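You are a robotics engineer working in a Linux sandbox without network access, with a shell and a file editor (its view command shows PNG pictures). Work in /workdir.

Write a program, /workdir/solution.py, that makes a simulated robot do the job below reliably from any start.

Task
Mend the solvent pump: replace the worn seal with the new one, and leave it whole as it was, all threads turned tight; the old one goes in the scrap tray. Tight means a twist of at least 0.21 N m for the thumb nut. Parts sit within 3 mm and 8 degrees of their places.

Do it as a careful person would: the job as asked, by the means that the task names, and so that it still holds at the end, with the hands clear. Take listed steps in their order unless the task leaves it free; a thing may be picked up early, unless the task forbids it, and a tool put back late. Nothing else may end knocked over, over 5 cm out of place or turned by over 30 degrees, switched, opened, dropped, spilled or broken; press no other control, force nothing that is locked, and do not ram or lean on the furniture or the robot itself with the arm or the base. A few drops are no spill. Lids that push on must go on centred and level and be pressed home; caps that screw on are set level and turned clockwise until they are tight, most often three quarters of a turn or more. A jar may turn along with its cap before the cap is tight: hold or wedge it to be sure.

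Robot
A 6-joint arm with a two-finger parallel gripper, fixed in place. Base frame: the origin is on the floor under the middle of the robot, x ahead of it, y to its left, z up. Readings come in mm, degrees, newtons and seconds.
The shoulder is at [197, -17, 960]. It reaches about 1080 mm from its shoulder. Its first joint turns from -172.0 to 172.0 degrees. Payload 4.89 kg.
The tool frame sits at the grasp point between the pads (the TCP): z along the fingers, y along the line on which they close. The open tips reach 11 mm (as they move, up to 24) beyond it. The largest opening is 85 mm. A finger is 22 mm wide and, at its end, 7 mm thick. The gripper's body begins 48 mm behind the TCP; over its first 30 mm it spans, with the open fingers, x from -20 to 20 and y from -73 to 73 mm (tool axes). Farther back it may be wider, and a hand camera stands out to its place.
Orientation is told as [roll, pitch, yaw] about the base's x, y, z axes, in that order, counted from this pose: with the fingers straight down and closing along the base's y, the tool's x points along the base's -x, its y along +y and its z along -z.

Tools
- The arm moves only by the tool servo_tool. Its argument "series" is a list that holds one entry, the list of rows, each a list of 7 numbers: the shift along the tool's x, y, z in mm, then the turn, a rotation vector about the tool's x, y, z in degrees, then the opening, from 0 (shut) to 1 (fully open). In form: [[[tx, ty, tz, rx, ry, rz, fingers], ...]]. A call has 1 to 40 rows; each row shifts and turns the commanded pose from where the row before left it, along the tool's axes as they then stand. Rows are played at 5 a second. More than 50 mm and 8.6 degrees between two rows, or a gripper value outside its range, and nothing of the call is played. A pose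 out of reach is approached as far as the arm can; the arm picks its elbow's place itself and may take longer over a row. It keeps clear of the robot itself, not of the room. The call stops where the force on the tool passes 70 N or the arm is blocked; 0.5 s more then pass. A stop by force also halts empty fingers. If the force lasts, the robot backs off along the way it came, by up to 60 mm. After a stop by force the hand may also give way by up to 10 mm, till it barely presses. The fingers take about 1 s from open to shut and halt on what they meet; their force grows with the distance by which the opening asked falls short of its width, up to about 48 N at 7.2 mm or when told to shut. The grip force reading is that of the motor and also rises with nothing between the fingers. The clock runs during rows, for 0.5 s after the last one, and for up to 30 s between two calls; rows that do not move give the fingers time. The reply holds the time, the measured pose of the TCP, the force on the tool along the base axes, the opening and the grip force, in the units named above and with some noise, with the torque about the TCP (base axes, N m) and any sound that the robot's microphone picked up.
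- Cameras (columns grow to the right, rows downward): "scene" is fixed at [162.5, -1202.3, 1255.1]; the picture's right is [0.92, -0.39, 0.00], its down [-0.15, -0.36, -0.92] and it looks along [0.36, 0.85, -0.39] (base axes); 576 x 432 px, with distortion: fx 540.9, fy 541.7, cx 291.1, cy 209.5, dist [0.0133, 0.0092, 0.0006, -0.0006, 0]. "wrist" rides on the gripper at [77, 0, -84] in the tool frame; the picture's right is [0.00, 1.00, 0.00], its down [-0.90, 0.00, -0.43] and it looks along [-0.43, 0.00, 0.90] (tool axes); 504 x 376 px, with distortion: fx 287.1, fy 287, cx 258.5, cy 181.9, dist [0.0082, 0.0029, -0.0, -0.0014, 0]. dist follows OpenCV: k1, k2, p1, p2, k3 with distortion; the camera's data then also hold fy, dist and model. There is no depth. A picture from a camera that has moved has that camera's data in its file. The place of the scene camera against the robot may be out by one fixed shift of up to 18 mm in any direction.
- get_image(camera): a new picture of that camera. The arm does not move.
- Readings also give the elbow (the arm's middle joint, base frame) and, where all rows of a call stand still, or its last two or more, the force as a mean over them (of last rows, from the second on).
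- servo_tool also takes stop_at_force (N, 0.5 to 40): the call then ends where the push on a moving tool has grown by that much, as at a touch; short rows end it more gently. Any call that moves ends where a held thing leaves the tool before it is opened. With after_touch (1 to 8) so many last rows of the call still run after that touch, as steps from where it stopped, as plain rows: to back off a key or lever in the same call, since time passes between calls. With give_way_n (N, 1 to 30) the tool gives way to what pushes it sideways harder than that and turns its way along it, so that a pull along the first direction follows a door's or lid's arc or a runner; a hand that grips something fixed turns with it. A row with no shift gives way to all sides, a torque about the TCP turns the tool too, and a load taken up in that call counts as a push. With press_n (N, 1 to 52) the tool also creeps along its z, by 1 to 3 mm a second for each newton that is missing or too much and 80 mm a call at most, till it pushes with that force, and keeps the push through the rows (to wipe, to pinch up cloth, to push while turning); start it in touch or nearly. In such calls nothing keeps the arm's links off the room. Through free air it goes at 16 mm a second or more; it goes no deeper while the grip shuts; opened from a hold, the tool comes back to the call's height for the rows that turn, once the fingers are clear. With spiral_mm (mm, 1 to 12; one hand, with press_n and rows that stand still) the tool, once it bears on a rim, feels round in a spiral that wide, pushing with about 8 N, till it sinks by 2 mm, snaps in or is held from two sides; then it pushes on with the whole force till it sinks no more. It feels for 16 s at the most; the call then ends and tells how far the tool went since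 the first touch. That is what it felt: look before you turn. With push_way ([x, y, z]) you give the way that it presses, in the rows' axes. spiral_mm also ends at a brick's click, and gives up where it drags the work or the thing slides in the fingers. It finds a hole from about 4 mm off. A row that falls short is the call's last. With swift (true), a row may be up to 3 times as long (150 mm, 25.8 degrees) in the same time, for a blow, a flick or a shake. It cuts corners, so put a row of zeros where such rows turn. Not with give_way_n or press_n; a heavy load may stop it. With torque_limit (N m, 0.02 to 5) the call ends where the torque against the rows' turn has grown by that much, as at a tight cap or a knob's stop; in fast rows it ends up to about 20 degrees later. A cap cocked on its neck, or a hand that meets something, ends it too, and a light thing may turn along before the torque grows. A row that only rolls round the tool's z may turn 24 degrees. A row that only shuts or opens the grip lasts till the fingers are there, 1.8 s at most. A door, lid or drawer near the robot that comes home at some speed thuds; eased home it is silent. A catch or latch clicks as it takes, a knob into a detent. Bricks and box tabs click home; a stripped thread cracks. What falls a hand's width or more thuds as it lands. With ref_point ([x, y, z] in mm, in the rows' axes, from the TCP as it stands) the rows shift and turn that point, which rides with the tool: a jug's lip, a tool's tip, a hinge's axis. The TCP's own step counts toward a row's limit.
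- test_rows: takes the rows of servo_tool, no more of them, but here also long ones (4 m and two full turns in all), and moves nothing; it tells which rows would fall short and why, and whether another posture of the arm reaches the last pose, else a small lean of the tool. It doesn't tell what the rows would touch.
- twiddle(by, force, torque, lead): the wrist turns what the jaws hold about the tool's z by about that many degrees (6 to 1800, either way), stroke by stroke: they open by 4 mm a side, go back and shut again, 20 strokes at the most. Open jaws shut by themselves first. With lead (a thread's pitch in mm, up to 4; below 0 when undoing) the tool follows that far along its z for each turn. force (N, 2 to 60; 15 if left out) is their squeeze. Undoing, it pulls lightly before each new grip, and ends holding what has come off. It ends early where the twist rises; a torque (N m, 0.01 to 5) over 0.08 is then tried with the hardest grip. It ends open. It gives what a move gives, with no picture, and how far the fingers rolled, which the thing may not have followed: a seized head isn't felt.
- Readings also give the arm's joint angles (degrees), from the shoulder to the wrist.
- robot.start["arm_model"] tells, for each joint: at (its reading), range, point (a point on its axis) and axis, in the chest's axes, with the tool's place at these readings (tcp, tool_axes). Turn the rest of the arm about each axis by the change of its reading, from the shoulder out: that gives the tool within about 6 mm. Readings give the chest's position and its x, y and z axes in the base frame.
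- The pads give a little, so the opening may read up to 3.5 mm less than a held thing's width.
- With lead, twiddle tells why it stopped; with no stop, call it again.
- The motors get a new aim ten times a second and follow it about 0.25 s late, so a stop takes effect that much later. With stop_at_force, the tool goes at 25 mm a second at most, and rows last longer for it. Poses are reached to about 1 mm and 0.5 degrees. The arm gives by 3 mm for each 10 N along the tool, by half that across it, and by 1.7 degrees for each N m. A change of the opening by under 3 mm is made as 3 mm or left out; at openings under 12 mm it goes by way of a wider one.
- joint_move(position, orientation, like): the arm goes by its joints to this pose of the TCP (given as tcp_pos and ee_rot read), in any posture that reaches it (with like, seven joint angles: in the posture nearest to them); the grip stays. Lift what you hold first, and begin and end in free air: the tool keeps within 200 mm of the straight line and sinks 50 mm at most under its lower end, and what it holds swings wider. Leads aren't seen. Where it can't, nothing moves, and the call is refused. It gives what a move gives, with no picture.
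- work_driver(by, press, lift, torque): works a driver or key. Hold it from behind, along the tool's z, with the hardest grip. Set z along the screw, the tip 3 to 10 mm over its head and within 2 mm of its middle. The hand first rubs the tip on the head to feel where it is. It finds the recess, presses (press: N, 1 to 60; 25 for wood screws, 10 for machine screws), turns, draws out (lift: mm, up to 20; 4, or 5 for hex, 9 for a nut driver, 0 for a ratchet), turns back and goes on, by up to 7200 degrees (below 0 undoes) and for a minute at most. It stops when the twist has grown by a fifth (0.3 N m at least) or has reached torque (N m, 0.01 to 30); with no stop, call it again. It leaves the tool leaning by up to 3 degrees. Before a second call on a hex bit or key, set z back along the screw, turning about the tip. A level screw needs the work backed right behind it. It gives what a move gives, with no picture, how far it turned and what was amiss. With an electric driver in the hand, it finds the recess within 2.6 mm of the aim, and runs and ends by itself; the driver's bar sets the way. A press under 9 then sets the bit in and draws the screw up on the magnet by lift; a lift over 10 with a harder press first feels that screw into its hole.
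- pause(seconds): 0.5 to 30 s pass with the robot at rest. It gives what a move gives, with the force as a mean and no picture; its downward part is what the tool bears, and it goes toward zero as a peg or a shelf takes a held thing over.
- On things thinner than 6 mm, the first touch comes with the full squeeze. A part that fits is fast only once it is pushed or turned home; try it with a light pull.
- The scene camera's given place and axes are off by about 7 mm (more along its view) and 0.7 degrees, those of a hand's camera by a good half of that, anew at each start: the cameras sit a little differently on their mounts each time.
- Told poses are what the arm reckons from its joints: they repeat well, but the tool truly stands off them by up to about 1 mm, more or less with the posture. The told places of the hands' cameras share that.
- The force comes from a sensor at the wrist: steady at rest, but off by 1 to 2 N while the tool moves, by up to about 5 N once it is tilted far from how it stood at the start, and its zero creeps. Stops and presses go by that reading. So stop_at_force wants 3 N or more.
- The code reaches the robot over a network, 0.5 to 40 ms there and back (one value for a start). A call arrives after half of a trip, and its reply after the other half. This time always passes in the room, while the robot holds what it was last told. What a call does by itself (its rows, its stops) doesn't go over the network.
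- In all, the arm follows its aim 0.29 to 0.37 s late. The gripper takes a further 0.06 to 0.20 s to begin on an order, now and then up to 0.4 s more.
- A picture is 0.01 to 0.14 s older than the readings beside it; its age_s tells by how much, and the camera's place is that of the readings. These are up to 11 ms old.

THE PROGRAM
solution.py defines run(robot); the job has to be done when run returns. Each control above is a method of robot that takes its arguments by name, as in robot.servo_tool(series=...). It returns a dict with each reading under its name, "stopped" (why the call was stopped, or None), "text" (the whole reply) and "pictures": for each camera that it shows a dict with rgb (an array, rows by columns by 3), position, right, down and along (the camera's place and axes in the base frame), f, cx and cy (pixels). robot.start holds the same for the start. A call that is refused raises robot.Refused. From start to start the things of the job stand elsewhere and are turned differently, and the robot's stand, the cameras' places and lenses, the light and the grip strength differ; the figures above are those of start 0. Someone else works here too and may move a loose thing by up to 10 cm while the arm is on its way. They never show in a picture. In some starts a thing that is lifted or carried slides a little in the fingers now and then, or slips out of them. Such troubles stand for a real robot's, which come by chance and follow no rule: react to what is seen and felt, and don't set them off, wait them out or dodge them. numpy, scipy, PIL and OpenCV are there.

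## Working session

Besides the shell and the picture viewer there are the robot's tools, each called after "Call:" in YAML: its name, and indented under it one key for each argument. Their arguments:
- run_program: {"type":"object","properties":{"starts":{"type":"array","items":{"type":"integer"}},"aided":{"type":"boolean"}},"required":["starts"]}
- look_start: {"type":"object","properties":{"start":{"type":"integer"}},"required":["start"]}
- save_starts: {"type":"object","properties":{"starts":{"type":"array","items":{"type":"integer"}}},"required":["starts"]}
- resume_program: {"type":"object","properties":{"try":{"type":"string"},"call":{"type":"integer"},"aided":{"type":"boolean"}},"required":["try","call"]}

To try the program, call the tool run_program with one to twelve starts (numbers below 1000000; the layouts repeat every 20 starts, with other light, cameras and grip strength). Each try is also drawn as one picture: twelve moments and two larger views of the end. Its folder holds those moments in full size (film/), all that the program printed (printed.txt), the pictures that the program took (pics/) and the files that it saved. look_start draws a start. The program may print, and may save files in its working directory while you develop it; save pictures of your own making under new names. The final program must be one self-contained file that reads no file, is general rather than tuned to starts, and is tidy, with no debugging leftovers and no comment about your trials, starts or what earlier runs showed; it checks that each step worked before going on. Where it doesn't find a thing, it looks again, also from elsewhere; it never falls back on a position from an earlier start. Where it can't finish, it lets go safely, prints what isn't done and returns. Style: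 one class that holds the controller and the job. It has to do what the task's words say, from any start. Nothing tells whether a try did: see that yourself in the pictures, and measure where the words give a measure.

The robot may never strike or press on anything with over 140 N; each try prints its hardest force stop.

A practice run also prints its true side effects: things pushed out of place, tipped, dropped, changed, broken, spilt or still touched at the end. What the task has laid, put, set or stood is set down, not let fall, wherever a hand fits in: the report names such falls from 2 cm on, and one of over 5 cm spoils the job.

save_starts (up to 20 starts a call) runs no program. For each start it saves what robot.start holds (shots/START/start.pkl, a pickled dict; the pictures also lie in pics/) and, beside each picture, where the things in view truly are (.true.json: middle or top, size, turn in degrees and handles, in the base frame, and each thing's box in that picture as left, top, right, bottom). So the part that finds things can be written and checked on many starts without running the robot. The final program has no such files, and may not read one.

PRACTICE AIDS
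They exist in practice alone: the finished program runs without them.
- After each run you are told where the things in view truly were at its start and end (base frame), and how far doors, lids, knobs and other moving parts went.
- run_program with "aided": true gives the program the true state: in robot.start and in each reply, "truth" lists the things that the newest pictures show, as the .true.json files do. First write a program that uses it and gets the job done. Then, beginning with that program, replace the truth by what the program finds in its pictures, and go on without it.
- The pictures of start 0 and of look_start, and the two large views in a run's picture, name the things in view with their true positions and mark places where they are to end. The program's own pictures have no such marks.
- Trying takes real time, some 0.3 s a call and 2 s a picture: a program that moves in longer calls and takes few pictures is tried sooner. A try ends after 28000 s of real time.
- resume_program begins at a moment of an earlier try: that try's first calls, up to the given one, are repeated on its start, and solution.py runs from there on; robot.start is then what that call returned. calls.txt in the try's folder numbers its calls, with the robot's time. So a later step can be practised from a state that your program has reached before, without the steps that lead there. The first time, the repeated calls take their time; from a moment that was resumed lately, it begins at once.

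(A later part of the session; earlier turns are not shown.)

```bash
cd /workdir; sed -n 860,1280p dev/src.py
```

```text
        for turn in (0, -90):
            view = self.look_from(seat - 30 * hand_frame(self.heading + turn)[:, 0], self.heading + turn)
            fit = fit_part([view], part, seat, hand_frame(yaw), SEATED, 3)
            if fit.match > part.seated_match and abs(fit.place[2] - seat[2]) < 3:
                return True
        return False

    def check_hold(self):
        """Sees how the held part lies in the fingers now, for it may have slid."""
        held, hand = self.held, self.axes() @ FINGERS_DOWN
        fit = fit_part([self.look()], held.part, self.position() + hand @ held.place, hand @ held.frame, HELD, 12, hand)
        if fit.match > 0.4:
            held.place, held.frame = (fit.place - self.position()) @ hand, hand.T @ fit.frame

    # ------------------------------------------------------------ finding the pump

    def pump_guesses(self, view):
        found = candidates(view, PUMP_PROBES, range(0, 360, 4), self.above(self.pivot, 0), 1100, 80)
        return [(score, place, heading + 180 * (abs(wrap(heading - self.polar(place)[0])) > 90))
                for score, place, heading in found]

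    def swing_to(self, point, yaw):
        """Goes round the robot, high up, to a point that may lie far off."""
        (start, near), (end, far) = self.polar(self.aim), self.polar(point)
        for share in np.linspace(0, 1, int(abs(end - start) // 50) + 2)[1:]:
            waypoint = self.pivot + hand_frame(start + share * (end - start)) @ (near + share * (far - near), 0, 0)
            self.travel(waypoint, yaw - (1 - share) * (end - start), SURVEY_HEIGHT)

    def find_pump(self):
        """Tries what looks like the pump in the scene picture, then all round the robot; gives a view of it."""
        self.set_jaws(FULL_OPENING)
        guesses = [(place - hand_frame(heading) @ (40, 0, 0), heading)
                   for _, place, heading in self.pump_guesses(self.picture("scene"))[:2]]
        guesses += [(self.pivot + hand_frame(bearing) @ (560, 0, 0), bearing) for bearing in range(-100, 101, 25)]
        for point, yaw in guesses:
            if self.polar(point)[1] > 300 and self.overreach(self.above(point, SURVEY_HEIGHT)) < 0:
                self.swing_to(point, yaw)
                view = self.picture()
                for score, place, heading in self.pump_guesses(view)[:1]:
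                    if score > 0.15:
                        self.origin, self.heading = place, heading
                        return view
        raise Mishap("the pump is nowhere to be seen")

    def fit_pump(self, views):
        """Fits the pump's place and heading, and with them how the camera truly sits on the hand."""
        def draw(values):
            return [drawn(remounted(view, values[3:]), PUMP_EDGES, self.above(values, 0), hand_frame(values[2]))
                    for view in views]

        slack = np.array([10, 10, 5, 4, 4, 4, 0.5, 0.5, 0.5])
        fits = []
        for depth, turn in product((0, -7, 7, -14, 14), (0, -3, 3, -6, 6)):
            fits.append(fit_edges(draw, np.r_[self.origin[:2], self.heading + turn, 0, 0, depth, 0, 0, 0], slack, 24))
            if fits[-1][0] > 0.8:
                break
        match, values = max(fits, key=lambda fit: fit[0])
        if match < 0.65:
            raise Mishap("the close views do not match the pump")
        self.origin, self.heading, self.mount = self.above(values, 0), values[2], values[3:]

    def measure_pump(self):
        """Finds the pump, looks at it from three sides, and feels the height of a stud."""
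        views = [self.find_pump()]
        for wrist in (105, 0, -105):
            self.travel(self.origin, self.wrist_angle(self.origin, wrist))
            views.append(self.picture())
        self.fit_pump(views)
        self.opening = 0.0
        stud = self.at(0, -STUD_SPAN, STUD_TOP + 24)
        self.travel(stud, self.heading)
        self.go(stud + up(12), stop_at_force=4)
        if not self.move(stud - up(15), step=1.5, stop_at_force=4):
            raise Mishap("the stud is not where it was seen")
        self.origin = self.origin + up(self.position()[2] - stud[2])
        self.rise()
        self.fit_pump(views)
        for part in self.parts:
            if part.on_pump:
                self.note_seated(part)

    def survey(self):
        """Maps the bench and makes sure that the new seal and the tray are there."""
        views = [self.look_from(point, yaw, SURVEY_HEIGHT) for point, yaw in self.lookouts()[:3]]
        for thing in (self.new_seal, self.tray):
            if not any(self.sight(thing, view, self.origin, 520) for view in views):
                self.find(thing)

    # ------------------------------------------------------------ handling parts on the bench

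    def touchdown(self, hand):
        """Where the TCP is, from a spot on the bench, when the held part or a fingertip comes down on it."""
        points = np.vstack([outline_of(self.held.part, self.held), hand_outline(self.held.gap)]) @ hand.T
        middle = hand @ middle_of(self.held.part, self.held)
        return -np.array([middle[0], middle[1], points[:, 2].min()])

    def parking_place(self):
        """A bare spot near by, well in from the bench's edge, with room for the held part and the hand,
        and the hand's yaw and lean for it."""
        part = self.held.part
        lean = righting_lean(self.held.frame)
        leans = {lean, -30 * np.sign(lean)}
        spots = self.origin + lattice(range(10, 241, 10), range(-360, 361, 10), 0) @ self.frame().T
        spots = spots[[self.polar(spot)[1] > 330 and self.overreach(spot) < -100 for spot in spots]]
        yaws = self.heading + np.arange(0, 360, 30)
        shapes = []
        for yaw in yaws:
            footprint = lattice((-part.half_length, 0, part.half_length), (0,), 0) @ hand_frame(yaw).T
            hands = [self.touchdown(hand_frame(yaw, each)) + hand_outline(self.held.gap + JAW_PLAY) @ hand_frame(yaw, each).T
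                     for each in leans]
            shapes.append(np.vstack([footprint] + hands))
        room = self.clearance(spots[:, None, None] + np.array(shapes), part)
        room = np.minimum(room[..., :3].min(-1) - part.radius - 45 - 25 * part.tumbled, room[..., 3:].min(-1) - 20)
        way = np.linalg.norm(spots[:, None] - [self.above(self.aim, 0), self.at(130, 0)], axis=-1).mean(1)
        cost = way[:, None] - 10 * np.minimum(room, 0) + abs(wrap(yaws - heading_of(self.aim_axes))) / 3
        for spot, yaw in zip(*np.unravel_index(np.argsort(cost, axis=None), cost.shape)):
            if all(self.suits_arm(spots[spot] + up(part.hold), yaws[yaw], each) for each in leans):
                return spots[spot], yaws[yaw], lean
        raise Mishap(f"there is no room on the bench for the {part.name}")

    def set_down(self, spot, yaw, lean):
        """Lowers the held part until it stands, and lets go."""
        part, hand = self.held.part, hand_frame(yaw, lean)
        standing = spot + self.touchdown(hand)
        self.travel(standing, yaw, lean=lean)
        self.go(standing + up(26), step=25)
        if not self.move(standing - up(12), step=3, stop_at_force=4):
            raise Mishap(f"nothing took the weight of the {part.name}")
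        if self.position()[2] > standing[2] + 10:
            self.bare &= np.linalg.norm(self.map_cells() - spot, axis=-1) > 20
            raise Mishap(f"something lies where the {part.name} was to go")
        part.place, part.frame = standing + hand @ self.held.place, hand @ self.held.frame
        part.tumbled = tilt_of(part.frame) > 5 or part.tumbled
        self.release()

    def park(self):
        """Sets the held part down on the bare bench; a bar that stands on its edge is then tipped flat."""
        part = self.held.part
        self.set_down(*self.parking_place())
        if part is self.bar and abs(part.frame[2, 1]) > 0.7:
            self.go(self.above(self.aim, FINGER_REACH + 20), step=10)
            self.move(self.aim + 24 * self.aim_axes[:, 1], step=4, stop_at_force=10)
        self.rise()

    def grasps(self, part):
        """The ways of holding a part squarely, each with a cost that grows as it is less upright or less central."""
        middle, outline = middle_of(part, part), outline_of(part, part)
        axis = part.frame[:, 0 if part.half_length else 2]
        along = axis if tilt_of(part.frame) > 5 else part.frame[:, 0]
        heading = np.degrees(np.arctan2(along[1], along[0]))
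        asides = (0, -5, 5, -10, 10) + ((-25, 25, -40, 40) if part.half_length else ())
        for turn, lean in product(range(-180, 180, 10), LEANS):
            hand = hand_frame(heading + turn, lean)
            across = (outline - middle) @ hand[:, 1]
            width = np.ptp(across)
            if 0.1 < abs(axis @ hand[:, 1]) < 0.99 or width > 70 or not self.suits_arm(middle, heading + turn, lean):
                continue
            if part.half_length:
                width = part.height if abs(part.frame[:, 2] @ hand[:, 1]) > 0.7 else 2 * part.radius
            held = hand.T @ part.frame
            askew = 0.3 * tilt_of(held) + 0.7 * tilt_of(hand_frame(0, righting_lean(held)) @ held)
            askew *= part is not self.worn_seal
            twist = turn if part is self.bar or part is self.head else wrap(heading + turn - self.yaw_on_pump(part))
            for aside, play in product(asides, (JAW_PLAY, JAW_PLAY / 2)):
                corner = middle[2] + aside * hand[2, 0] - FINGER_WIDTH / 2 * abs(hand[2, 0])
                back = max(part.hold - part.middle, FINGER_REACH + (outline[:, 2].min() + 2.4 - corner) / hand[2, 2])
                cost = askew + 15 * bool(lean) + abs(twist) / 30 + abs(aside) + 2 * max(0.0, back - 20.5) ** 2
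                yield SimpleNamespace(point=middle + hand @ (aside, (across.min() + across.max()) / 2, back),
                                      yaw=heading + turn, lean=lean, hand=hand, width=width,
                                      opening=np.ptp(across) + play, cost=cost + JAW_PLAY - play)

    def best_grasp(self, part):
        """The cheapest grasp that leaves the hand room and is not like one that has failed."""
        grasps = list(self.grasps(part))
        if not grasps:
            raise Mishap(f"the {part.name} lies where the hand cannot take it")
        hands = np.array([grasp.point + hand_outline(grasp.opening) @ grasp.hand.T for grasp in grasps])
        room = self.clearance(hands, part).min(1)
        cost = [grasp.cost for grasp in grasps] - np.clip(room, 2, 12) - 15 * np.minimum(room, 2)
        for tried in self.tried_grasps:
            cost += 40 * (np.linalg.norm(hands - tried, axis=-1).mean(1) < 12)
        self.tried_grasps.append(hands[cost.argmin()])
        grasps[cost.argmin()].room = room[cost.argmin()]
        return grasps[cost.argmin()]

    def drag_out(self, part):
        """Draws a part that lies too near something into the open, under the tips of the shut fingers."""
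        middle, top = middle_of(part, part), self.local(outline_of(part, part))[:, 2].max()
        ways = circle(1, 24)
        way = ways[self.clearance(middle + ways[:, None] * [[15], [30], [45]], part).sum(1).argmax()]
        poses = [(self.above(middle + aside * way, top + FINGER_REACH), yaw)
                 for aside in (2, 7) for yaw in range(0, 360, 15) if abs(self.wrist_angle(middle, yaw)) < 150]
        hands = np.array([point + hand_outline(0) @ hand_frame(yaw).T for point, yaw in poses])
        point, yaw = poses[self.clearance(hands, part).min(1).clip(max=4).argmax()]
        self.opening, part.tumbled = 0.0, True
        self.travel(point, yaw)
        if self.descend(point - up(6)) and self.position()[2] < point[2] + 5:
            self.move(self.position() - up(3))
            self.move(self.aim + 45 * way, step=4, stop_at_force=20)
        self.rise()

    def pick_up(self, part):
        """Takes a loose part; a standing one is looked at once more just before the fingers go down round it."""
        if part.tumbled:
            self.examine(part)
        else:
            self.find(part)
        grasp = self.best_grasp(part)
        if grasp.room < -1 and len(self.tried_grasps) % 3:
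            self.drag_out(part)
            raise Mishap(f"the {part.name} lay too near something to be taken")
        point, yaw, back = grasp.point, grasp.yaw, grasp.hand[:, 2]
        self.opening = grasp.opening
        self.travel(point + back * (part.height + 35), yaw, lean=grasp.lean)
        if self.descend(point + back * (part.height + 35)):
            raise Mishap(f"the hand met something over the {part.name}")
        if not part.tumbled:
            place, heading = part.place, heading_of(part.frame)
            if not self.sight(part, self.look(), place, 10):
                part.tumbled = len(self.tried_grasps) > 2
                raise Mishap(f"the {part.name} is no longer where it was")
            point, yaw = point + part.place - place, yaw + heading_of(part.frame) - heading
        self.go(point + back * (part.height + 12), yaw, stop_at_force=6)
        if self.move(point, step=5, stop_at_force=6) and np.linalg.norm(self.position() - point) > 5:
            raise Mishap(f"the fingers met something on their way to the {part.name}")
        self.grip(part, grasp.width)
        self.tried_grasps = []
        part.tumbled = tilt_of(self.held.frame) > 5 or abs(self.held.place[0]) > 14

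    def take(self, part):
        """Gets a part into the hand, from its seat or from wherever it lies."""
        if part.tumbled and self.is_seated(part):
            self.note_seated(part)
        if part.on_pump:
            self.pull_off(part)
        else:
            self.pick_up(part)

    def take_upright(self, part):
        """Takes a part; a tumbled one is laid down anew, each time more upright, until it stands."""
        for _ in range(ATTEMPTS):
            self.take(part)
            if not part.tumbled:
                return
            self.park()
        raise Mishap(f"the {part.name} will not stand upright")

    # ------------------------------------------------------------ taking the pump apart

    def stroke(self, nut, height, angle, pull=0.0, **options):
        """Lets go of a nut, winds the wrist back, grips it again at a height and turns it; tells if it was stopped."""
        self.opening = 2 * nut.radius + 12
        rows = [self.row(), self.row((self.seat_of(nut) + up(height) - self.aim) @ self.aim_axes)]
        self.servo(rows + self.roll_rows(-np.sign(angle) * STROKE / 2 - self.now["joint angles"][-1]) + [self.row()])
        self.opening = 2 * nut.radius - nut.squeeze
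        rows = [self.row()] + self.roll_rows(angle, PITCH) + [self.row(up(-pull)), self.row()]
        stopped = self.servo(rows, **options)
        self.check_grip(nut, 2 * nut.radius - 0.5)
        return stopped

    def unscrew(self, nut):
        """Turns a nut anticlockwise, stroke by stroke, until it follows a light pull."""
        for count in range(12):
            height = nut.hold + min(THREAD_LENGTH, count * PITCH * STROKE / 360)
            self.stroke(nut, height, -STROKE, pull=4.0)
            if self.position()[2] - self.seat_of(nut)[2] - height > 3.5:
                nut.place = self.position() - up(nut.hold)
                return
            self.servo([self.row(up(4.0))])
        raise Mishap(f"the {nut.name} does not come off its stud")

    def reach_for(self, part, yaw):
        """Brings the open fingers down round a part that sits on the pump."""
        point = self.seat_of(part) + up(part.hold)
        self.rise()
        self.opening = 2 * part.radius + JAW_PLAY
        self.travel(point, yaw)
        self.go(point + up(min(part.height, 30) + 14))
        self.go(point, step=5, stop_at_force=6)

    def pull_off(self, part):
        self.reach_for(part, self.yaw_on_pump(part))
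        if part.side:
            self.unscrew(part)
        self.grip(part, 2 * part.radius)

    def take_off(self, part):
        self.look_from(self.at(40, 0), self.heading, SURVEY_HEIGHT)
        self.take(part)
        self.park()

    def in_tray(self, seal):
        """Whether a view from one side or another shows the seal inside the tray."""
        for turn in (0, -90):
            view = self.look_from(self.tray.place, self.heading + turn, TRAVEL_HEIGHT + 30)
            if self.sight(self.tray, view, self.tray.place, 130):
                floor = self.tray.place + lattice(range(-44, 45, 2), range(-30, 31, 2), 10) @ self.tray.frame.T
                disc = np.vstack([circle(radius, 12) for radius in (7, 10)])
                covered = sample(view.colours[seal.colour], project(view, floor[:, None] + disc)).mean(1)
                if covered.max() > 0.5:
                    seal.place = floor[covered.argmax()] - up(6)
                    return True
        return False

    def scrap(self, seal):
        if seal.tumbled and self.in_tray(seal):
            return
        self.find(self.tray)
        self.take(seal)
        bearing = self.polar(self.tray.place)[0]
        lean = np.degrees(np.arcsin(np.clip(self.overreach(self.above(self.tray.place)) / WRIST_LENGTH, 0, 0.5)))
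        self.set_down(self.tray.place + up(4), bearing if lean else self.heading, lean)
        seal.tumbled = True
        if not self.in_tray(seal):
            raise Mishap(f"the {seal.name} is not in the tray")

    # ------------------------------------------------------------ putting it together

    def insert(self, seat):
        """Lowers the held part on to its seat, feeling round for the hole wherever it catches."""
        part = self.held.part
        yaw = self.yaw_on_pump(part)
        home = seat - hand_frame(yaw) @ self.held.place
        self.travel(home, yaw)
        self.go(home + up(self.origin[2] + part.entry + 10 - seat[2]), yaw, step=20)
        for _ in range(4):
            stopped = self.move(home - up(10), yaw, step=2, stop_at_force=5)
            if stopped and self.position()[2] < home[2] + 7:
                return
            if not stopped:
                break
            self.servo([self.row()] * 3, press_n=8, spiral_mm=4)
            home[:2] = self.position()[:2]
        raise Mishap(f"the {part.name} does not go on")

    def run_down(self, nut):
        """Turns a nut that rests on its thread clockwise until it meets the bar."""
        for count in range(12):
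            height = nut.hold + max(0.0, THREAD_LENGTH - count * PITCH * STROKE / 360)
            if self.stroke(nut, height, STROKE, torque_limit=0.15):
                self.set_jaws(2 * nut.radius + JAW_PLAY)
                return
        raise Mishap(f"the {nut.name} does not run down its thread")

    def put_on(self, part):
        self.take_upright(part)
        self.insert(self.seat_of(part) + up(THREAD_LENGTH if part.side else 0))
        self.note_seated(part)
        self.release()
        if part.side:
            self.run_down(part)
        if not self.is_seated(part):
            raise Mishap(f"the {part.name} does not sit right")

    def tighten(self, nut):
        """With the hardest grip, turns a nut on in small steps until it holds against the twist."""
        self.reach_for(nut, self.wrist_angle(self.seat_of(nut), -60))
        resting, tight_steps = self.now["wrist_torque"][2], 0
        self.set_jaws(12)
        self.check_grip(nut, 2 * nut.radius - 0.5)
        for _ in range(60):
            self.servo(self.roll_rows(3.0) + [self.row()])
            tight_steps += self.now["wrist_torque"][2] - resting > TIGHT
            if tight_steps == 3:
                self.set_jaws(2 * nut.radius + JAW_PLAY)
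                return
        raise Mishap(f"the {nut.name} does not get tight")

    # ------------------------------------------------------------ the job

    def recover(self):
        """Gets back to an empty hand, clear of everything."""
        if self.held:
            self.check_hold()
            self.park()
        elif self.aim[2] < self.origin[2] + TRAVEL_HEIGHT - 3:
            if self.opening < self.now["finger_gap"] - 2:
                self.set_jaws(self.now["finger_gap"] + JAW_PLAY)
            self.rise()

    def let_go(self):
        """As a last resort, lowers a held part until it rests on whatever is under it, and opens the fingers."""
        if self.held:
            self.move(self.above(self.aim, FINGER_REACH), step=4, stop_at_force=4)
            self.release()

    def withdraw(self):
        self.travel(self.aim, heading_of(self.aim_axes), SURVEY_HEIGHT)

    def persist(self, action, *things):
        """Tries a step until it works, clearing up after each mishap; tells whether it did."""
        for _ in range(ATTEMPTS):
            try:
                self.recover()
                action(*things)
                return True
            except (Mishap, self.robot.Refused) as mishap:
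                print(f"Setback: {mishap}.")
        return False

    def mend(self):
        steps = [("find the pump", self.measure_pump), ("find the new seal and the scrap tray", self.survey)]
        steps += [(f"take off the {part.name}", self.take_off, part) for part in (*self.nuts, self.bar, self.head)]
        steps += [("put the worn seal in the scrap tray", self.scrap, self.worn_seal)]
        steps += [(f"put on the {part.name}", self.put_on, part)
                  for part in (self.new_seal, self.head, self.bar, *self.nuts)]
        steps += [(f"tighten the {nut.name}", self.tighten, nut) for nut in self.nuts]
        while steps and self.persist(*steps[0][1:]):
            steps.pop(0)
        if not self.persist(self.withdraw):
            with suppress(Mishap, self.robot.Refused):
                self.let_go()
                self.withdraw()
        print("Not done: " + "; ".join(step[0] for step in steps) + "." if steps else "The pump is mended.")


def run(robot):
    PumpMender(robot).mend()
```

```bash
cd /workdir; cat dev/aid.py; echo ------; cat dev/lab3.py; echo ------; cat dev/replay.py; echo -----; cat dev/lg.sh; ls runs | grep -E "^02[1-3]"
```

```text
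# ======================= dev harness (not part of the final program)
import json, traceback
_log = open('log.txt', 'w')
_meta = open('meta.jsonl', 'w')
_fits = open('fits.jsonl', 'w')
def L(*a): _log.write(' '.join(map(str, a)) + '\n'); _log.flush()
def r1(x): return np.round(np.array(x, float), 1).tolist()
NAMES = ('thumb nut', 'clamp bar', 'pump head', 'new seal', 'worn seal', 'scrap tray')
class Proxy:
    def __init__(s, robot): s._r = robot; s.n = 0; s.start = robot.start; s.Refused = robot.Refused; s.truth = []; s.job = None; s.pics = []
    def __getattr__(s, name):
        def call(**k):
            r = getattr(s._r, name)(**k); s.n += 1
            if name == 'get_image':
                s.truth = [t for t in r.get('truth', []) if t['name'] in NAMES]
                j = s.job; s.pics.append((s.n, s.truth))
                _meta.write(json.dumps(dict(n=s.n, cam=k['camera'], mount=list(j.mount), origin=list(j.origin), heading=float(j.heading), held=j.held and j.held.part.name,
                    tcp=j.now['tcp_pos'], rot=j.now['ee_rot'], gap=j.now['finger_gap'], step=j.step, truth=s.truth)) + '\n'); _meta.flush()
                L(f'#{s.n} PIC', ' '.join(f"{t['name'].replace(' ','_')}{[int(c) for c in t['centre']]}y{t['yaw']:.0f}t{t['tilt']}" for t in s.truth))
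            else:
                o = {a: b for a, b in k.items() if a != 'series'}
                L(f'#{s.n}', name[:5], len(k['series'][0]) if 'series' in k else '', o or '', 't', r['time_s'], r['tcp_pos'], r['ee_rot'], 'j6', r['joint angles'][-1], 'F', r.get('mean force', r['force']), 'Tz', r['wrist_torque'][2], 'gap', r['finger_gap'], r['grasp_force'], (r['stopped'] or '')[:110],
                  *[l for l in r['text'].splitlines() if any(w in l.lower() for w in ('sound', 'thud', 'click', 'crack', 'microphone', 'spiral', 'sank'))][:2])
            return r
        return call
class Dev(PumpMender):
    step = ''
    def persist(self, action, *things):
        self.step = action.__name__ + ' ' + ' '.join(t.name for t in things); L('=====', self.step)
        return super().persist(action, *things)
    def fit_pump(self, views):
        super().fit_pump(views); L('PUMP', r1(self.origin), round(self.heading, 2), np.round(self.mount, 2))
    def sight(self, part, view, around, reach):
        ok = super().sight(part, view, around, reach)
        T = [np.array(t['centre'][:2]) for t in self.robot.truth if t['name'] in part.name]
        e = min((part.place[:2] - t for t in T), key=np.linalg.norm) if ok and T else None
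        L('SIGHT', part.name, 'reach', reach, ok, r1(part.place) if ok else '', round(heading_of(part.frame), 1), 'err', r1(e) if e is not None else None)
        return ok
    def check_hold(self):
        o = self.held.place; super().check_hold(); L('HELD', self.held.part.name, r1(self.held.place), 'was', r1(o))
    def go(self, point, yaw=None, step=40.0, poses=None, **k):
        if poses: L('CARRY', self.held.part.name, 'to', [int(c) for c in self.local(point)], [int(p[2] - self.origin[2] + self.held.place[2]) for p, _ in poses])
        return super().go(point, yaw, step, poses, **k)
    def best_grasp(self, part):
        g = super().best_grasp(part); L('GRASP', part.name, 'off', r1((g.point - middle_of(part, part)) @ g.hand), 'yaw', round(g.yaw), 'lean', g.lean, 'w', r1(g.width), 'cost', r1(g.cost),
            'room', r1(self.clearance(g.point + hand_outline(g.opening) @ g.hand.T, part).min())); return g
    def drag_out(self, part):
        L('DRAG', part.name, r1(self.local(part.place))); super().drag_out(part)
    def parking_place(self):
        g = super().parking_place(); L('PARK', self.held.part.name, r1(self.local(g[0])), round(g[1]), g[2]); return g
    def is_seated(self, part):
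        ok = super().is_seated(part); L('SEATED', part.name, ok); return ok
    def in_tray(self, part):
        ok = super().in_tray(part); L('INTRAY', ok); return ok
    def best_fit(self, part, around, reach, height, least):
        n0, prior = len(self.robot.pics), part.frame.tolist()
        f = super().best_fit(part, around, reach, height, least)
        P = self.robot.pics[n0:]
        T = [t for _, tr in P[::-1] for t in tr if t['name'] in part.name]
        if part.side:
            other = [o for o in self.nuts if o is not part][0]
            T = [t for t in T if np.linalg.norm(np.array(t['centre']) - middle_of(other, other)) > 9]
        t = T[0] if T else None
        err = r1(np.linalg.norm(f.place + f.frame @ up(31 if 'head' in part.name else part.height / 2) - t['centre'])) if f and t else None
        L('FIT', part.name, 'reach', reach, f and ('R' if f.slack == LYING else 'f', r1(self.local(f.place)), 'tilt', round(tilt_of(f.frame)), 'match', round(float(f.match), 2)), 'true tilt', t and t['tilt'], 'err', err)
        _fits.write(json.dumps(dict(name=part.name, pics=[n for n, _ in P], around=list(around), reach=reach, height=height, t=t, prior=prior,
            state={p.name: (list(p.place), p.frame.tolist(), getattr(p, 'on_pump')) for p in (*self.parts, self.tray)})) + '\n'); _fits.flush()
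        return f
_print = print
def print(*a): _print(*a); L('PRINT', *a)
def run(robot):
    p = Proxy(robot); job = Dev(p); p.job = job
    try: job.mend()
    except Exception: L(traceback.format_exc()); raise
    L('END t', job.now['time_s'])
------

class Lab(Dev):
    """Practice only: lets parts go at random moments of ordinary carries, so that the recovery gets exercised."""
    rng = None; count = 0
    def servo(self, rows, **options):
        if self.rng is None:
            self.rng = np.random.default_rng(int(self.robot.start['pictures']['wrist']['rgb'].astype(int).sum()))
        moving = len(rows) > 5
        if self.held and moving and not options and not self.lean and self.count < 6 and self.rng.random() < min(0.5, 0.022 * len(rows)):
            self.count += 1
            k = self.rng.integers(0, len(rows) - 2); held, self.held = self.held, None
            super().servo(rows[:k] + [r[:6] + [(held.gap + 8) / 85] for r in rows[k:k + 3]])
            self.opening = held.gap + 8
            part = held.part
            part.on_pump, part.tumbled, part.place = False, True, self.above(self.position(), 0)
            L('TOSS', part.name, r1(self.local(self.position())))
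            raise Mishap('let go for practice')
        return super().servo(rows, **options)
Dev = Lab
------
"""replay.py RUNPREFIXES... [-p part] [-k near|wide]: runs best_fit again on the recorded pictures"""
import os; os.environ['OMP_NUM_THREADS']='1'; os.environ['OPENBLAS_NUM_THREADS']='1'
import sys,time; sys.path.insert(0,'/workdir/dev')
from data import *; import src; from src import *
from multiprocessing import Pool
args=sys.argv[1:]; opt={}
while len(args)>1 and args[-2][0]=='-': opt[args[-2]]=args[-1]; args=args[:-2]
def cases():
    for a in args:
        for d in sorted(glob.glob(f'/workdir/runs/{a}*')):
            if not os.path.exists(d+'/fits.jsonl'): continue
            seen=set()
            for l in open(d+'/fits.jsonl'):
                f=json.loads(l); f['run']=os.path.basename(d); f['key']='near' if f['reach']<100 else 'wide'
                k=(f['name'],f['key'],tuple(np.round(np.array(f['around'])[:2]/30)),f['t'] and (f['t']['tilt'],f['t']['centre'][2]))
                if k in seen or opt.get('-p','') not in f['name'] or opt.get('-k',f['key'])!=f['key']: continue
                seen.add(k); yield f
def one(f):
    J=[job_at(f['run'],n) for n in f['pics']]; m=J[0][0]; views=[j[1] for j in J]
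    for p in (*m.parts,m.tray): s=f['state'][p.name]; p.place,p.frame,p.on_pump=np.array(s[0]),np.array(s[1]),s[2]
    part=[p for p in m.parts if p.name==f['name']][0]; part.frame=np.array(f['prior'])
    it=iter(views); m.look_from=lambda *a: next(it)
    allf=[]; old=src.merit
    def spy(v,p,fit): allf.append(fit); fit.likeness=likeness(v,p,middle_of(p,fit)[None],fit.frame[None])[0]; fit.resting=fit.slack==LYING; fit.merit=old(v,p,fit); return fit.merit
    src.merit=spy; t0=time.time()
    m.best_fit(part,np.array(f['around']),f['reach'],f['height'],0.3); src.merit=old
    allf.sort(key=lambda x:-x.merit); t=f['t']
    if t and np.linalg.norm(np.subtract(t['centre'],f['around'])[:2])>f['reach']*1.4: t=None
    def d(x):
        e=np.linalg.norm(x.place+x.frame@up(31 if 'head' in part.name else part.height/2)-t['centre']) if t else 999
        return f"{'R' if x.resting else 'f'} s{x.likeness:.2f} m{x.match:.2f} e{e:<3.0f} t{tilt_of(x.frame):<3.0f}",e,tilt_of(x.frame)
    bad=''
    if t:
        b=allf and d(allf[0]); dt=b and abs(b[2]-t['tilt'])
        if b and not part.sided: dt=min(dt,abs(180-b[2]-t['tilt']))
        bad='BAD' if not allf or b[1]>(4 if f['key']=='near' else 15) or (f['key']=='near' and dt>8) else 'ok '
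    return f"{bad or 'neg'} {f['run'][1:3]}.{f['run'][9:]}:{f['pics'][0]} {f['name'][-8:]} {f['key']} "+(f"z{t['centre'][2]-740:<3.0f} t{t['tilt']:<3d}" if t else '')+f" {time.time()-t0:.0f}s | "+' | '.join(d(x)[0] for x in allf[:2])
if __name__=='__main__':
    with Pool(2) as P:
        for r in P.imap(one,list(cases())): print(r,flush=True)
-----
#!/bin/bash
# lg.sh run [from-pattern]: the decisions of a run
sed -n "/${2:-=====}/,\$p" /workdir/runs/$1/log.txt | grep -E "^(=====|PRINT|TOSS|FIT|GRASP|PARK|SEATED|INTRAY|HELD|DRAG|SIGHT.*False|END|Trace)" | cut -c1-150
021_start300
021_start301
021_start302
021_start303
021_start304
021_start305
021_start306
021_start307
021_start308
021_start309
021_start310
021_start311
022_start320
022_start321
022_start323
022_start324
022_start327
022_start330
023_start342
023_start344
023_start347
023_start349
023_start352
023_start353
023_start354
023_start355
023_start356
023_start357
023_start358
023_start359
```

```bash
cd /workdir; dev/lg.sh 023_start342 "put_on left" | head -80; echo; echo ==== 349; dev/lg.sh 023_start349 | grep -B6 -A2 "met something" | head -70
```

```text
===== put_on left thumb nut
GRASP left thumb nut off [-0.0, -0.0, 17.0] yaw 0 lean 0 w 27.9 cost 3.8 room 17.8
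PRINT Setback: the fingers did not close on the left thumb nut.
SEATED left thumb nut False
FIT left thumb nut reach 220 ('f', [0.9, 48.2, 127.3], 'tilt', 171, 'match', 0.73) true tilt 180 err 1.3
FIT left thumb nut reach 40 ('f', [0.7, 47.4, 106.9], 'tilt', 4, 'match', 0.69) true tilt 180 err 5.0
GRASP left thumb nut off [-0.0, -0.0, 17.0] yaw -88 lean 0 w 27.7 cost 7.0 room 12.5
PRINT Setback: the fingers did not close on the left thumb nut.
SEATED left thumb nut False
FIT left thumb nut reach 220 ('f', [1.6, 50.5, 109.2], 'tilt', 22, 'match', 0.65) true tilt 180 err 3.3
FIT left thumb nut reach 40 ('f', [0.4, 48.1, 106.9], 'tilt', 2, 'match', 0.79) true tilt 180 err 5.0
GRASP left thumb nut off [-0.0, -0.0, 17.0] yaw -89 lean 0 w 27.5 cost 4.6 room 13.2
PRINT Setback: the left thumb nut does not go on.
HELD left thumb nut [0.6, 0.0, -26.3] was [-0.2, 0.2, -28.0]
PARK left thumb nut [80.0, 140.0, 0.0] 0 0
GRASP left thumb nut off [-0.0, -0.0, 17.0] yaw -1 lean 0 w 27.5 cost 0.9 room 20.4
PRINT Setback: the fingers did not close on the left thumb nut.
SEATED left thumb nut False
FIT left thumb nut reach 220 ('f', [0.3, 46.5, 106.5], 'tilt', 2, 'match', 0.81) true tilt 180 err 5.3
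FIT left thumb nut reach 40 ('f', [0.6, 46.8, 106.7], 'tilt', 1, 'match', 0.82) true tilt 180 err 5.1
GRASP left thumb nut off [-0.0, 0.0, 17.0] yaw -273 lean 0 w 27.5 cost 3.7 room 12.7
PRINT Setback: the left thumb nut does not go on.
HELD left thumb nut [0.3, -0.1, -26.3] was [0.1, -0.1, -28.7]
PARK left thumb nut [80.0, 140.0, 0.0] 0 0
GRASP left thumb nut off [-0.0, 0.0, 17.0] yaw -1 lean 0 w 27.5 cost 0.6 room 20.2
PRINT Setback: the fingers did not close on the left thumb nut.
SEATED left thumb nut False
FIT left thumb nut reach 220 ('f', [0.1, 46.0, 106.7], 'tilt', 4, 'match', 0.82) true tilt 180 err 5.2
FIT left thumb nut reach 40 ('f', [1.3, 48.8, 108.8], 'tilt', 22, 'match', 0.51) true tilt 180 err 3.5
GRASP left thumb nut off [0.0, 0.0, 17.0] yaw -287 lean 0 w 27.9 cost 14.0 room 4.9
PARK left thumb nut [30.0, 180.0, 0.0] 30 -15
SEATED left thumb nut False
FIT left thumb nut reach 220 ('R', [31.3, 180.1, 15.0], 'tilt', 180, 'match', 0.74) true tilt 180 err 1.4
FIT left thumb nut reach 40 ('R', [31.5, 179.8, 15.0], 'tilt', 180, 'match', 0.65) true tilt 180 err 1.3
GRASP left thumb nut off [-10.0, 0.0, 20.8] yaw 39 lean -45 w 27.4 cost 137.0 room 33.2
PARK left thumb nut [40.0, 180.0, 0.0] 30 35
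SEATED left thumb nut False
FIT left thumb nut reach 220 ('R', [30.4, 172.0, 13.7], 'tilt', 90, 'match', 0.86) true tilt 90 err 0.9
FIT left thumb nut reach 40 ('R', [30.3, 171.9, 13.7], 'tilt', 90, 'match', 0.85) true tilt 90 err 0.7
GRASP left thumb nut off [-0.0, 0.0, 17.0] yaw 30 lean -30 w 27.4 cost 51.5 room 48.2
PARK left thumb nut [50.0, 190.0, 0.0] 30 35
SEATED left thumb nut False
FIT left thumb nut reach 220 ('R', [45.7, 187.0, -0.0], 'tilt', 0, 'match', 0.91) true tilt 0 err 1.4
FIT left thumb nut reach 40 ('R', [45.9, 186.7, -0.0], 'tilt', 0, 'match', 0.95) true tilt 0 err 1.4
GRASP left thumb nut off [0.0, 0.0, 17.0] yaw -3 lean 0 w 27.4 cost 0.1 room 44.0
SEATED left thumb nut True
===== tighten right thumb nut
===== tighten left thumb nut
===== withdraw 
PRINT The pump is mended.
END t 1799.9

==== 349
TOSS left thumb nut [47.2, 49.4, 170.6]
PRINT Setback: let go for practice.
SEATED left thumb nut False
FIT left thumb nut reach 220 ('R', [59.7, 57.4, 0.0], 'tilt', 0, 'match', 0.84) true tilt 0 err 1.6
FIT left thumb nut reach 40 ('R', [59.8, 57.8, -0.0], 'tilt', 0, 'match', 0.87) true tilt 0 err 1.3
GRASP left thumb nut off [-10.0, 0.0, 17.0] yaw 228 lean 0 w 27.4 cost 14.4 room 0.6
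PRINT Setback: the hand met something on its way.
SEATED left thumb nut False
FIT left thumb nut reach 220 ('R', [59.6, 57.5, 0.0], 'tilt', 0, 'match', 0.88) true tilt 0 err 1.6
FIT left thumb nut reach 40 ('R', [59.7, 57.7, 0.0], 'tilt', 0, 'match', 0.87) true tilt 0 err 1.3
GRASP left thumb nut off [-10.0, 0.0, 17.0] yaw 229 lean 0 w 27.4 cost 14.4 room 0.1
PRINT Setback: the hand met something on its way.
SEATED left thumb nut False
FIT left thumb nut reach 220 ('R', [59.6, 57.5, -0.0], 'tilt', 0, 'match', 0.87) true tilt 0 err 1.6
FIT left thumb nut reach 40 ('R', [59.8, 57.8, -0.0], 'tilt', 0, 'match', 0.85) true tilt 0 err 1.3
GRASP left thumb nut off [-10.0, 0.0, 17.0] yaw 209 lean 0 w 27.4 cost 22.0 room -4.1
PRINT Setback: the fingers met something on their way to the left thumb nut.
SEATED left thumb nut False
FIT left thumb nut reach 220 ('R', [59.6, 57.6, -0.0], 'tilt', 0, 'match', 0.88) true tilt 0 err 1.5
FIT left thumb nut reach 40 ('R', [59.8, 57.6, -0.0], 'tilt', 0, 'match', 0.87) true tilt 0 err 1.4
GRASP left thumb nut off [-10.0, 0.0, 17.0] yaw -131 lean 0 w 27.4 cost 14.4 room 0.1
PRINT Setback: the hand met something on its way.
SEATED left thumb nut False
FIT left thumb nut reach 220 ('R', [59.7, 57.6, 0.0], 'tilt', 0, 'match', 0.86) true tilt 0 err 1.5
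```

```bash
cd /workdir; grep -n "" runs/023_start342/log.txt | sed -n "/===== put_on left/,\$p" | head -60 | cut -c1-260; echo; grep -B25 -m1 "TOSS left" runs/023_start342/log.txt | cut -c1-200 | tail -5;  dev/lg.sh 023_start342 | grep -n "left thumb" | head -30
```

```text
547:===== put_on left thumb nut
548:#439 servo 7  t 1038.5 [585.5, -309.4, 936.3] [-0.2, -0.2, -0.2] j6 -43.0 F [-1.0, -0.2, -0.1] Tz -0.02 gap 84.8 0.1 
549:#440 PIC new_seal[515, -450, 806]y27t0 pump_head[515, -450, 831]y-90t0 clamp_bar[515, -450, 846]y-90t0 thumb_nut[584, -307, 747]y179t180 thumb_nut[515, -497, 860]y30t0
550:SIGHT left thumb nut reach 130 True [582.8, -307.2, 740.7] 140.1 err [-1.2, -0.2]
551:GRASP left thumb nut off [-0.0, -0.0, 17.0] yaw 0 lean 0 w 27.9 cost 3.8 room 17.8
552:#441 servo 2  t 1040.7 [582.0, -307.5, 935.9] [-0.1, -0.2, 0.4] j6 -43.7 F [-1.0, -0.5, 0.1] Tz -0.02 gap 42.0 0.0 
553:#442 servo 4  t 1042.2 [581.8, -307.8, 817.8] [-0.1, -0.2, 0.4] j6 -43.7 F [-0.5, 0.0, 0.3] Tz 0.0 gap 42.0 0.1 
554:#443 PIC new_seal[515, -450, 806]y27t0 pump_head[515, -450, 831]y-90t0 clamp_bar[515, -450, 846]y-90t0 thumb_nut[584, -307, 747]y179t180 thumb_nut[515, -497, 860]y30t0 scrap_tray[738, -695, 752]y-79t0
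555:SIGHT left thumb nut reach 10 True [581.9, -307.2, 740.7] 140.1 err [-2.1, -0.2]
556:#444 servo 2 {'stop_at_force': 6} t 1044.2 [580.7, -307.3, 795.3] [-0.1, -0.2, 0.4] j6 -43.8 F [-0.5, -0.1, 0.2] Tz 0.0 gap 42.0 0.0 
557:#445 servo 7 {'stop_at_force': 6} t 1046.3 [581.1, -307.4, 768.2] [-0.1, -0.2, 0.4] j6 -43.8 F [-0.3, 0.1, 0.7] Tz -0.01 gap 42.0 0.0 
558:#446 servo 1  t 1048.2 [581.1, -307.4, 768.3] [-0.1, -0.2, 0.4] j6 -43.8 F [-0.28, 0.05, 0.88] Tz 0.0 gap 28.0 33.4 
559:CARRY left thumb nut to [0, 46, 175] [14, 30, 32, 57, 57, 57, 82, 107, 132, 147, 147, 147]
560:#447 servo 13  t 1051.7 [514.8, -403.4, 916.1] [-0.1, -0.1, 0.0] j6 -54.3 F [-0.3, -0.2, -0.1] Tz -0.02 gap 28.0 33.2 
561:#448 servo 2  t 1052.8 [515.1, -403.3, 911.0] [-0.1, -0.1, 0.0] j6 -54.3 F [-1.2, -0.3, 0.1] Tz -0.02 gap 28.0 32.8 
562:#449 servo 19 {'stop_at_force': 5} t 1055.0 [514.7, -403.2, 900.4] [-0.1, -0.1, 0.0] j6 -54.3 F [-0.8, -0.5, 0.9] Tz 0.0 gap 28.0 32.5 stopped in row 9: the force on the tool changed by as much as was asked; the commanded pose now lies on the ro
563:#450 servo 3 {'press_n': 8, 'spiral_mm': 4} t 1061.0 [511.7, -402.4, 880.2] [-0.2, -0.1, 0.0] j6 -54.5 F [-1.13, 0.34, 5.67] Tz 0.0 gap 28.0 32.2 stopped in row 3: it sank and bears again, or is held from two sides; the commanded pose is now the measured o
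564:#451 servo 3 {'stop_at_force': 5} t 1062.2 [511.7, -402.4, 880.2] [-0.2, -0.1, 0.0] j6 -54.5 F [-0.7, 0.0, 0.7] Tz 0.0 gap 28.0 32.4 stopped in row 3: the force on the tool changed by as much as was asked; the commanded pose now lies on the ro
565:#452 servo 1  t 1063.5 [511.7, -402.4, 880.2] [-0.2, -0.1, 0.0] j6 -54.5 F [-0.84, 0.11, 0.29] Tz 0.0 gap 42.0 0.1 
566:#453 servo 8  t 1065.8 [515.5, -403.8, 885.8] [-0.1, 0.3, 111.5] j6 -165.8 F [-1.5, -0.1, 0.1] Tz -0.02 gap 42.0 0.1 
567:#454 servo 18 {'torque_limit': 0.15} t 1070.5 [515.0, -403.2, 886.4] [0.1, 0.1, 139.4] j6 166.4 F [-2.7, 1.44, 6.39] Tz -0.01 gap 22.0 1.2 
568:PRINT Setback: the fingers did not close on the left thumb nut.
569:#455 servo 3  t 1071.8 [515.4, -403.1, 935.1] [0.1, 0.2, 139.7] j6 166.1 F [-1.0, 0.3, -0.4] Tz -0.04 gap 22.0 0.0 
570:#456 servo 29  t 1078.3 [485.0, -403.2, 934.9] [0.0, -0.2, -0.2] j6 -56.6 F [-0.5, 0.5, 0.2] Tz -0.02 gap 85.2 0.2 
571:#457 PIC new_seal[515, -450, 806]y27t0 pump_head[515, -450, 831]y-90t0 clamp_bar[515, -450, 846]y-90t0 thumb_nut[515, -404, 860]y-80t180 thumb_nut[515, -497, 860]y30t0 scrap_tray[738, -695, 752]y-79t0
572:#458 servo 13  t 1081.7 [514.9, -373.1, 934.9] [-0.1, 0.0, -90.0] j6 37.5 F [-1.0, -0.7, 0.4] Tz -0.02 gap 85.2 0.1 
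573:#459 PIC new_seal[515, -450, 806]y27t0 pump_head[515, -450, 831]y-90t0 clamp_bar[515, -450, 846]y-90t0 thumb_nut[515, -404, 860]y-80t180 thumb_nut[515, -497, 860]y30t0 scrap_tray[738, -695, 752]y-79t0
574:SEATED left thumb nut False
575:#460 pause  {'seconds': 2} t 1084.3 [514.9, -373.2, 934.9] [-0.1, 0.0, -89.9] j6 37.4 F [-1.14, -0.53, 0.36] Tz -0.02 gap 85.2 0.1 
576:#461 servo 11  t 1087.2 [580.2, -390.4, 1005.0] [0.2, 0.0, -169.1] j6 120.3 F [-0.4, 0.3, 0.1] Tz -0.03 gap 85.2 0.0 
577:#462 PIC new_seal[515, -450, 806]y27t0 pump_head[515, -450, 831]y-90t0 clamp_bar[515, -450, 846]y-90t0 thumb_nut[515, -404, 860]y-80t180 thumb_nut[515, -497, 860]y30t0 scrap_tray[738, -695, 752]y-79t0
578:#463 servo 16  t 1091.1 [476.9, -349.3, 1005.0] [0.2, 0.0, -54.2] j6 -0.2 F [-0.4, -0.3, 0.1] Tz -0.02 gap 85.2 0.1 
579:#464 PIC new_seal[515, -450, 806]y27t0 pump_head[515, -450, 831]y-90t0 clamp_bar[515, -450, 846]y-90t0 thumb_nut[515, -404, 860]y-80t180 thumb_nut[515, -497, 860]y30t0 worn_seal[735, -694, 755]y-46t90
580:#465 servo 16  t 1095.0 [483.2, -461.0, 1004.8] [0.0, 0.0, 61.2] j6 -121.0 F [-1.2, 0.0, 0.4] Tz -0.02 gap 85.2 0.1 
581:#466 PIC new_seal[515, -450, 806]y27t0 pump_head[515, -450, 831]y-90t0 clamp_bar[515, -450, 846]y-90t0 thumb_nut[515, -404, 860]y-80t180 thumb_nut[515, -497, 860]y30t0 scrap_tray[738, -695, 752]y-79t0
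582:FIT left thumb nut reach 220 ('f', [0.9, 48.2, 127.3], 'tilt', 171, 'match', 0.73) true tilt 180 err 1.3
583:#467 servo 3  t 1099.3 [491.0, -447.1, 942.4] [0.0, 0.0, 61.1] j6 -119.6 F [-0.6, -0.5, 0.5] Tz -0.01 gap 85.2 0.1 
584:#468 PIC new_seal[515, -450, 806]y27t0 pump_head[515, -450, 831]y-90t0 clamp_bar[515, -450, 846]y-90t0 thumb_nut[515, -404, 860]y-80t180 thumb_nut[515, -497, 860]y30t0 scrap_tray[738, -695, 752]y-79t0
585:#469 servo 16  t 1103.2 [486.5, -362.0, 942.4] [-0.1, -0.3, -53.8] j6 -0.4 F [-0.2, -0.3, 0.5] Tz -0.01 gap 85.2 0.0 
586:#470 PIC new_seal[515, -450, 806]y27t0 pump_head[515, -450, 831]y-90t0 clamp_bar[515, -450, 846]y-90t0 thumb_nut[515, -404, 860]y-80t180 thumb_nut[515, -497, 860]y30t0
587:#471 servo 16  t 1107.1 [566.1, -393.5, 942.6] [0.0, -0.2, -169.1] j6 119.2 F [-1.3, 0.0, 0.6] Tz -0.02 gap 85.2 0.0 
588:#472 PIC new_seal[515, -450, 806]y27t0 pump_head[515, -450, 831]y-90t0 clamp_bar[515, -450, 846]y-90t0 thumb_nut[515, -404, 860]y-80t180 thumb_nut[515, -497, 860]y30t0 scrap_tray[738, -695, 752]y-79t0
589:FIT left thumb nut reach 40 ('f', [0.7, 47.4, 106.9], 'tilt', 4, 'match', 0.69) true tilt 180 err 5.0
590:GRASP left thumb nut off [-0.0, -0.0, 17.0] yaw -88 lean 0 w 27.7 cost 7.0 room 12.5
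591:#473 servo 12  t 1112.6 [515.5, -403.0, 935.4] [0.2, -0.1, -87.5] j6 33.2 F [-0.7, -0.1, 0.8] Tz -0.02 gap 41.6 0.0 
592:#474 servo 2  t 1113.8 [515.6, -402.9, 924.1] [0.2, -0.1, -87.5] j6 33.2 F [-0.4, -0.3, 0.7] Tz -0.01 gap 41.6 0.0 
593:#475 servo 2 {'stop_at_force': 6} t 1115.6 [515.7, -403.1, 901.1] [0.2, -0.1, -87.5] j6 33.2 F [-0.7, -0.5, 0.5] Tz -0.01 gap 41.6 0.2 
594:#476 servo 7 {'stop_at_force': 6} t 1117.7 [516.0, -403.4, 874.0] [0.2, -0.1, -87.5] j6 33.2 F [-0.5, -0.3, 0.6] Tz -0.01 gap 41.6 0.0 
595:#477 servo 1  t 1119.5 [515.3, -403.2, 875.9] [-0.3, -0.4, -87.6] j6 33.5 F [-3.45, 0.22, 3.61] Tz -0.03 gap 27.6 32.2 
596:#478 servo 9 {'stop_at_force': 20} t 1122.1 [515.8, -403.2, 905.3] [0.0, -0.2, -87.6] j6 33.4 F [-0.3, -0.1, -0.5] Tz -0.03 gap 27.6 33.0 
597:CARRY left thumb nut to [0, 46, 175] [146, 146, 146, 141, 141, 121, 121, 141, 141, 146, 146, 146]
598:#479 servo 13  t 1125.4 [516.0, -403.3, 915.2] [0.1, 0.1, -0.2] j6 -54.0 F [-0.1, -0.4, -0.5] Tz -0.04 gap 27.6 32.8 
599:#480 servo 2  t 1126.5 [516.1, -403.5, 910.8] [0.1, 0.1, -0.2] j6 -54.0 F [-0.6, -0.3, 0.0] Tz 0.01 gap 27.6 32.2 
600:#481 servo 19 {'stop_at_force': 5} t 1129.3 [515.3, -403.5, 893.4] [0.1, 0.2, -0.2] j6 -54.0 F [-2.0, 0.3, -0.9] Tz -0.01 gap 27.6 32.4 stopped in row 12: the force on the tool changed by as much as was asked; the commanded pose now lies on the r
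601:#482 servo 1  t 1130.7 [516.2, -403.7, 894.6] [0.1, 0.2, -0.2] j6 -54.0 F [-1.09, 0.05, -0.14] Tz -0.03 gap 41.6 0.0 
602:#483 servo 8  t 1132.9 [515.7, -403.6, 886.1] [0.1, -0.1, 111.9] j6 -166.1 F [-0.6, 0.0, 0.7] Tz -0.02 gap 41.6 0.1 
603:#484 servo 18 {'torque_limit': 0.15} t 1138.6 [515.8, -403.5, 886.6] [0.0, 0.0, 139.7] j6 166.1 F [-1.79, 0.53, 6.25] Tz 0.01 gap 22.8 0.9 
604:PRINT Setback: the fingers did not close on the left thumb nut.
605:#485 servo 3  t 1139.9 [515.5, -403.0, 935.4] [0.0, 0.2, 139.9] j6 165.8 F [-1.0, -0.3, 0.0] Tz -0.03 gap 22.4 0.1 
606:#486 servo 29  t 1146.4 [485.9, -402.9, 935.5] [-0.2, -0.2, 0.1] j6 -56.7 F [-0.6, 0.2, 0.4] Tz -0.03 gap 85.2 0.1 

PARK left thumb nut [70.0, 140.0, 0.0] 120 0
#79 servo 5 {'stop_at_force': 20} t 210.9 [515.4, -403.3, 906.9] [0.0, 0.0, 111.6] j6 -165.8 F [0.2, 0.4, -1.1] Tz -0.02 gap 27.6 32.4 
CARRY left thumb nut to [69, 139, 56] [148, 148, 148, 143, 133, 108, 88, 78, 63, 48, 30]
#80 servo 4  t 212.4 [560.5, -401.1, 911.7] [0.1, 0.0, 114.0] j6 -164.7 F [-0.5, 0.1, 0.1] Tz 0.0 gap 35.6 0.0  heard: thud
TOSS left thumb nut [45.3, 49.4, 171.0]
5:===== take_off left thumb nut
6:PARK left thumb nut [70.0, 140.0, 0.0] 120 0
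7:TOSS left thumb nut [45.3, 49.4, 171.0]
9:SEATED left thumb nut False
10:FIT left thumb nut reach 220 ('R', [154.8, 47.1, 0.0], 'tilt', 0, 'match', 0.61) true tilt 132 err 7.9
11:FIT left thumb nut reach 40 ('f', [154.4, 47.4, 2.1], 'tilt', 4, 'match', 0.53) true tilt 132 err 5.6
12:GRASP left thumb nut off [-0.0, -0.0, 17.0] yaw 26 lean 0 w 27.7 cost 4.9 room 7.9
13:PARK left thumb nut [70.0, 140.0, 0.0] 90 0
74:===== put_on left thumb nut
75:GRASP left thumb nut off [-0.0, -0.0, 17.0] yaw 0 lean 0 w 27.9 cost 3.8 room 17.8
76:PRINT Setback: the fingers did not close on the left thumb nut.
77:SEATED left thumb nut False
78:FIT left thumb nut reach 220 ('f', [0.9, 48.2, 127.3], 'tilt', 171, 'match', 0.73) true tilt 180 err 1.3
79:FIT left thumb nut reach 40 ('f', [0.7, 47.4, 106.9], 'tilt', 4, 'match', 0.69) true tilt 180 err 5.0
80:GRASP left thumb nut off [-0.0, -0.0, 17.0] yaw -88 lean 0 w 27.7 cost 7.0 room 12.5
81:PRINT Setback: the fingers did not close on the left thumb nut.
82:SEATED left thumb nut False
83:FIT left thumb nut reach 220 ('f', [1.6, 50.5, 109.2], 'tilt', 22, 'match', 0.65) true tilt 180 err 3.3
84:FIT left thumb nut reach 40 ('f', [0.4, 48.1, 106.9], 'tilt', 2, 'match', 0.79) true tilt 180 err 5.0
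85:GRASP left thumb nut off [-0.0, -0.0, 17.0] yaw -89 lean 0 w 27.5 cost 4.6 room 13.2
86:PRINT Setback: the left thumb nut does not go on.
87:HELD left thumb nut [0.6, 0.0, -26.3] was [-0.2, 0.2, -28.0]
88:PARK left thumb nut [80.0, 140.0, 0.0] 0 0
89:GRASP left thumb nut off [-0.0, -0.0, 17.0] yaw -1 lean 0 w 27.5 cost 0.9 room 20.4
90:PRINT Setback: the fingers did not close on the left thumb nut.
91:SEATED left thumb nut False
92:FIT left thumb nut reach 220 ('f', [0.3, 46.5, 106.5], 'tilt', 2, 'match', 0.81) true tilt 180 err 5.3
93:FIT left thumb nut reach 40 ('f', [0.6, 46.8, 106.7], 'tilt', 1, 'match', 0.82) true tilt 180 err 5.1
94:GRASP left thumb nut off [-0.0, 0.0, 17.0] yaw -273 lean 0 w 27.5 cost 3.7 room 12.7
95:PRINT Setback: the left thumb nut does not go on.
```

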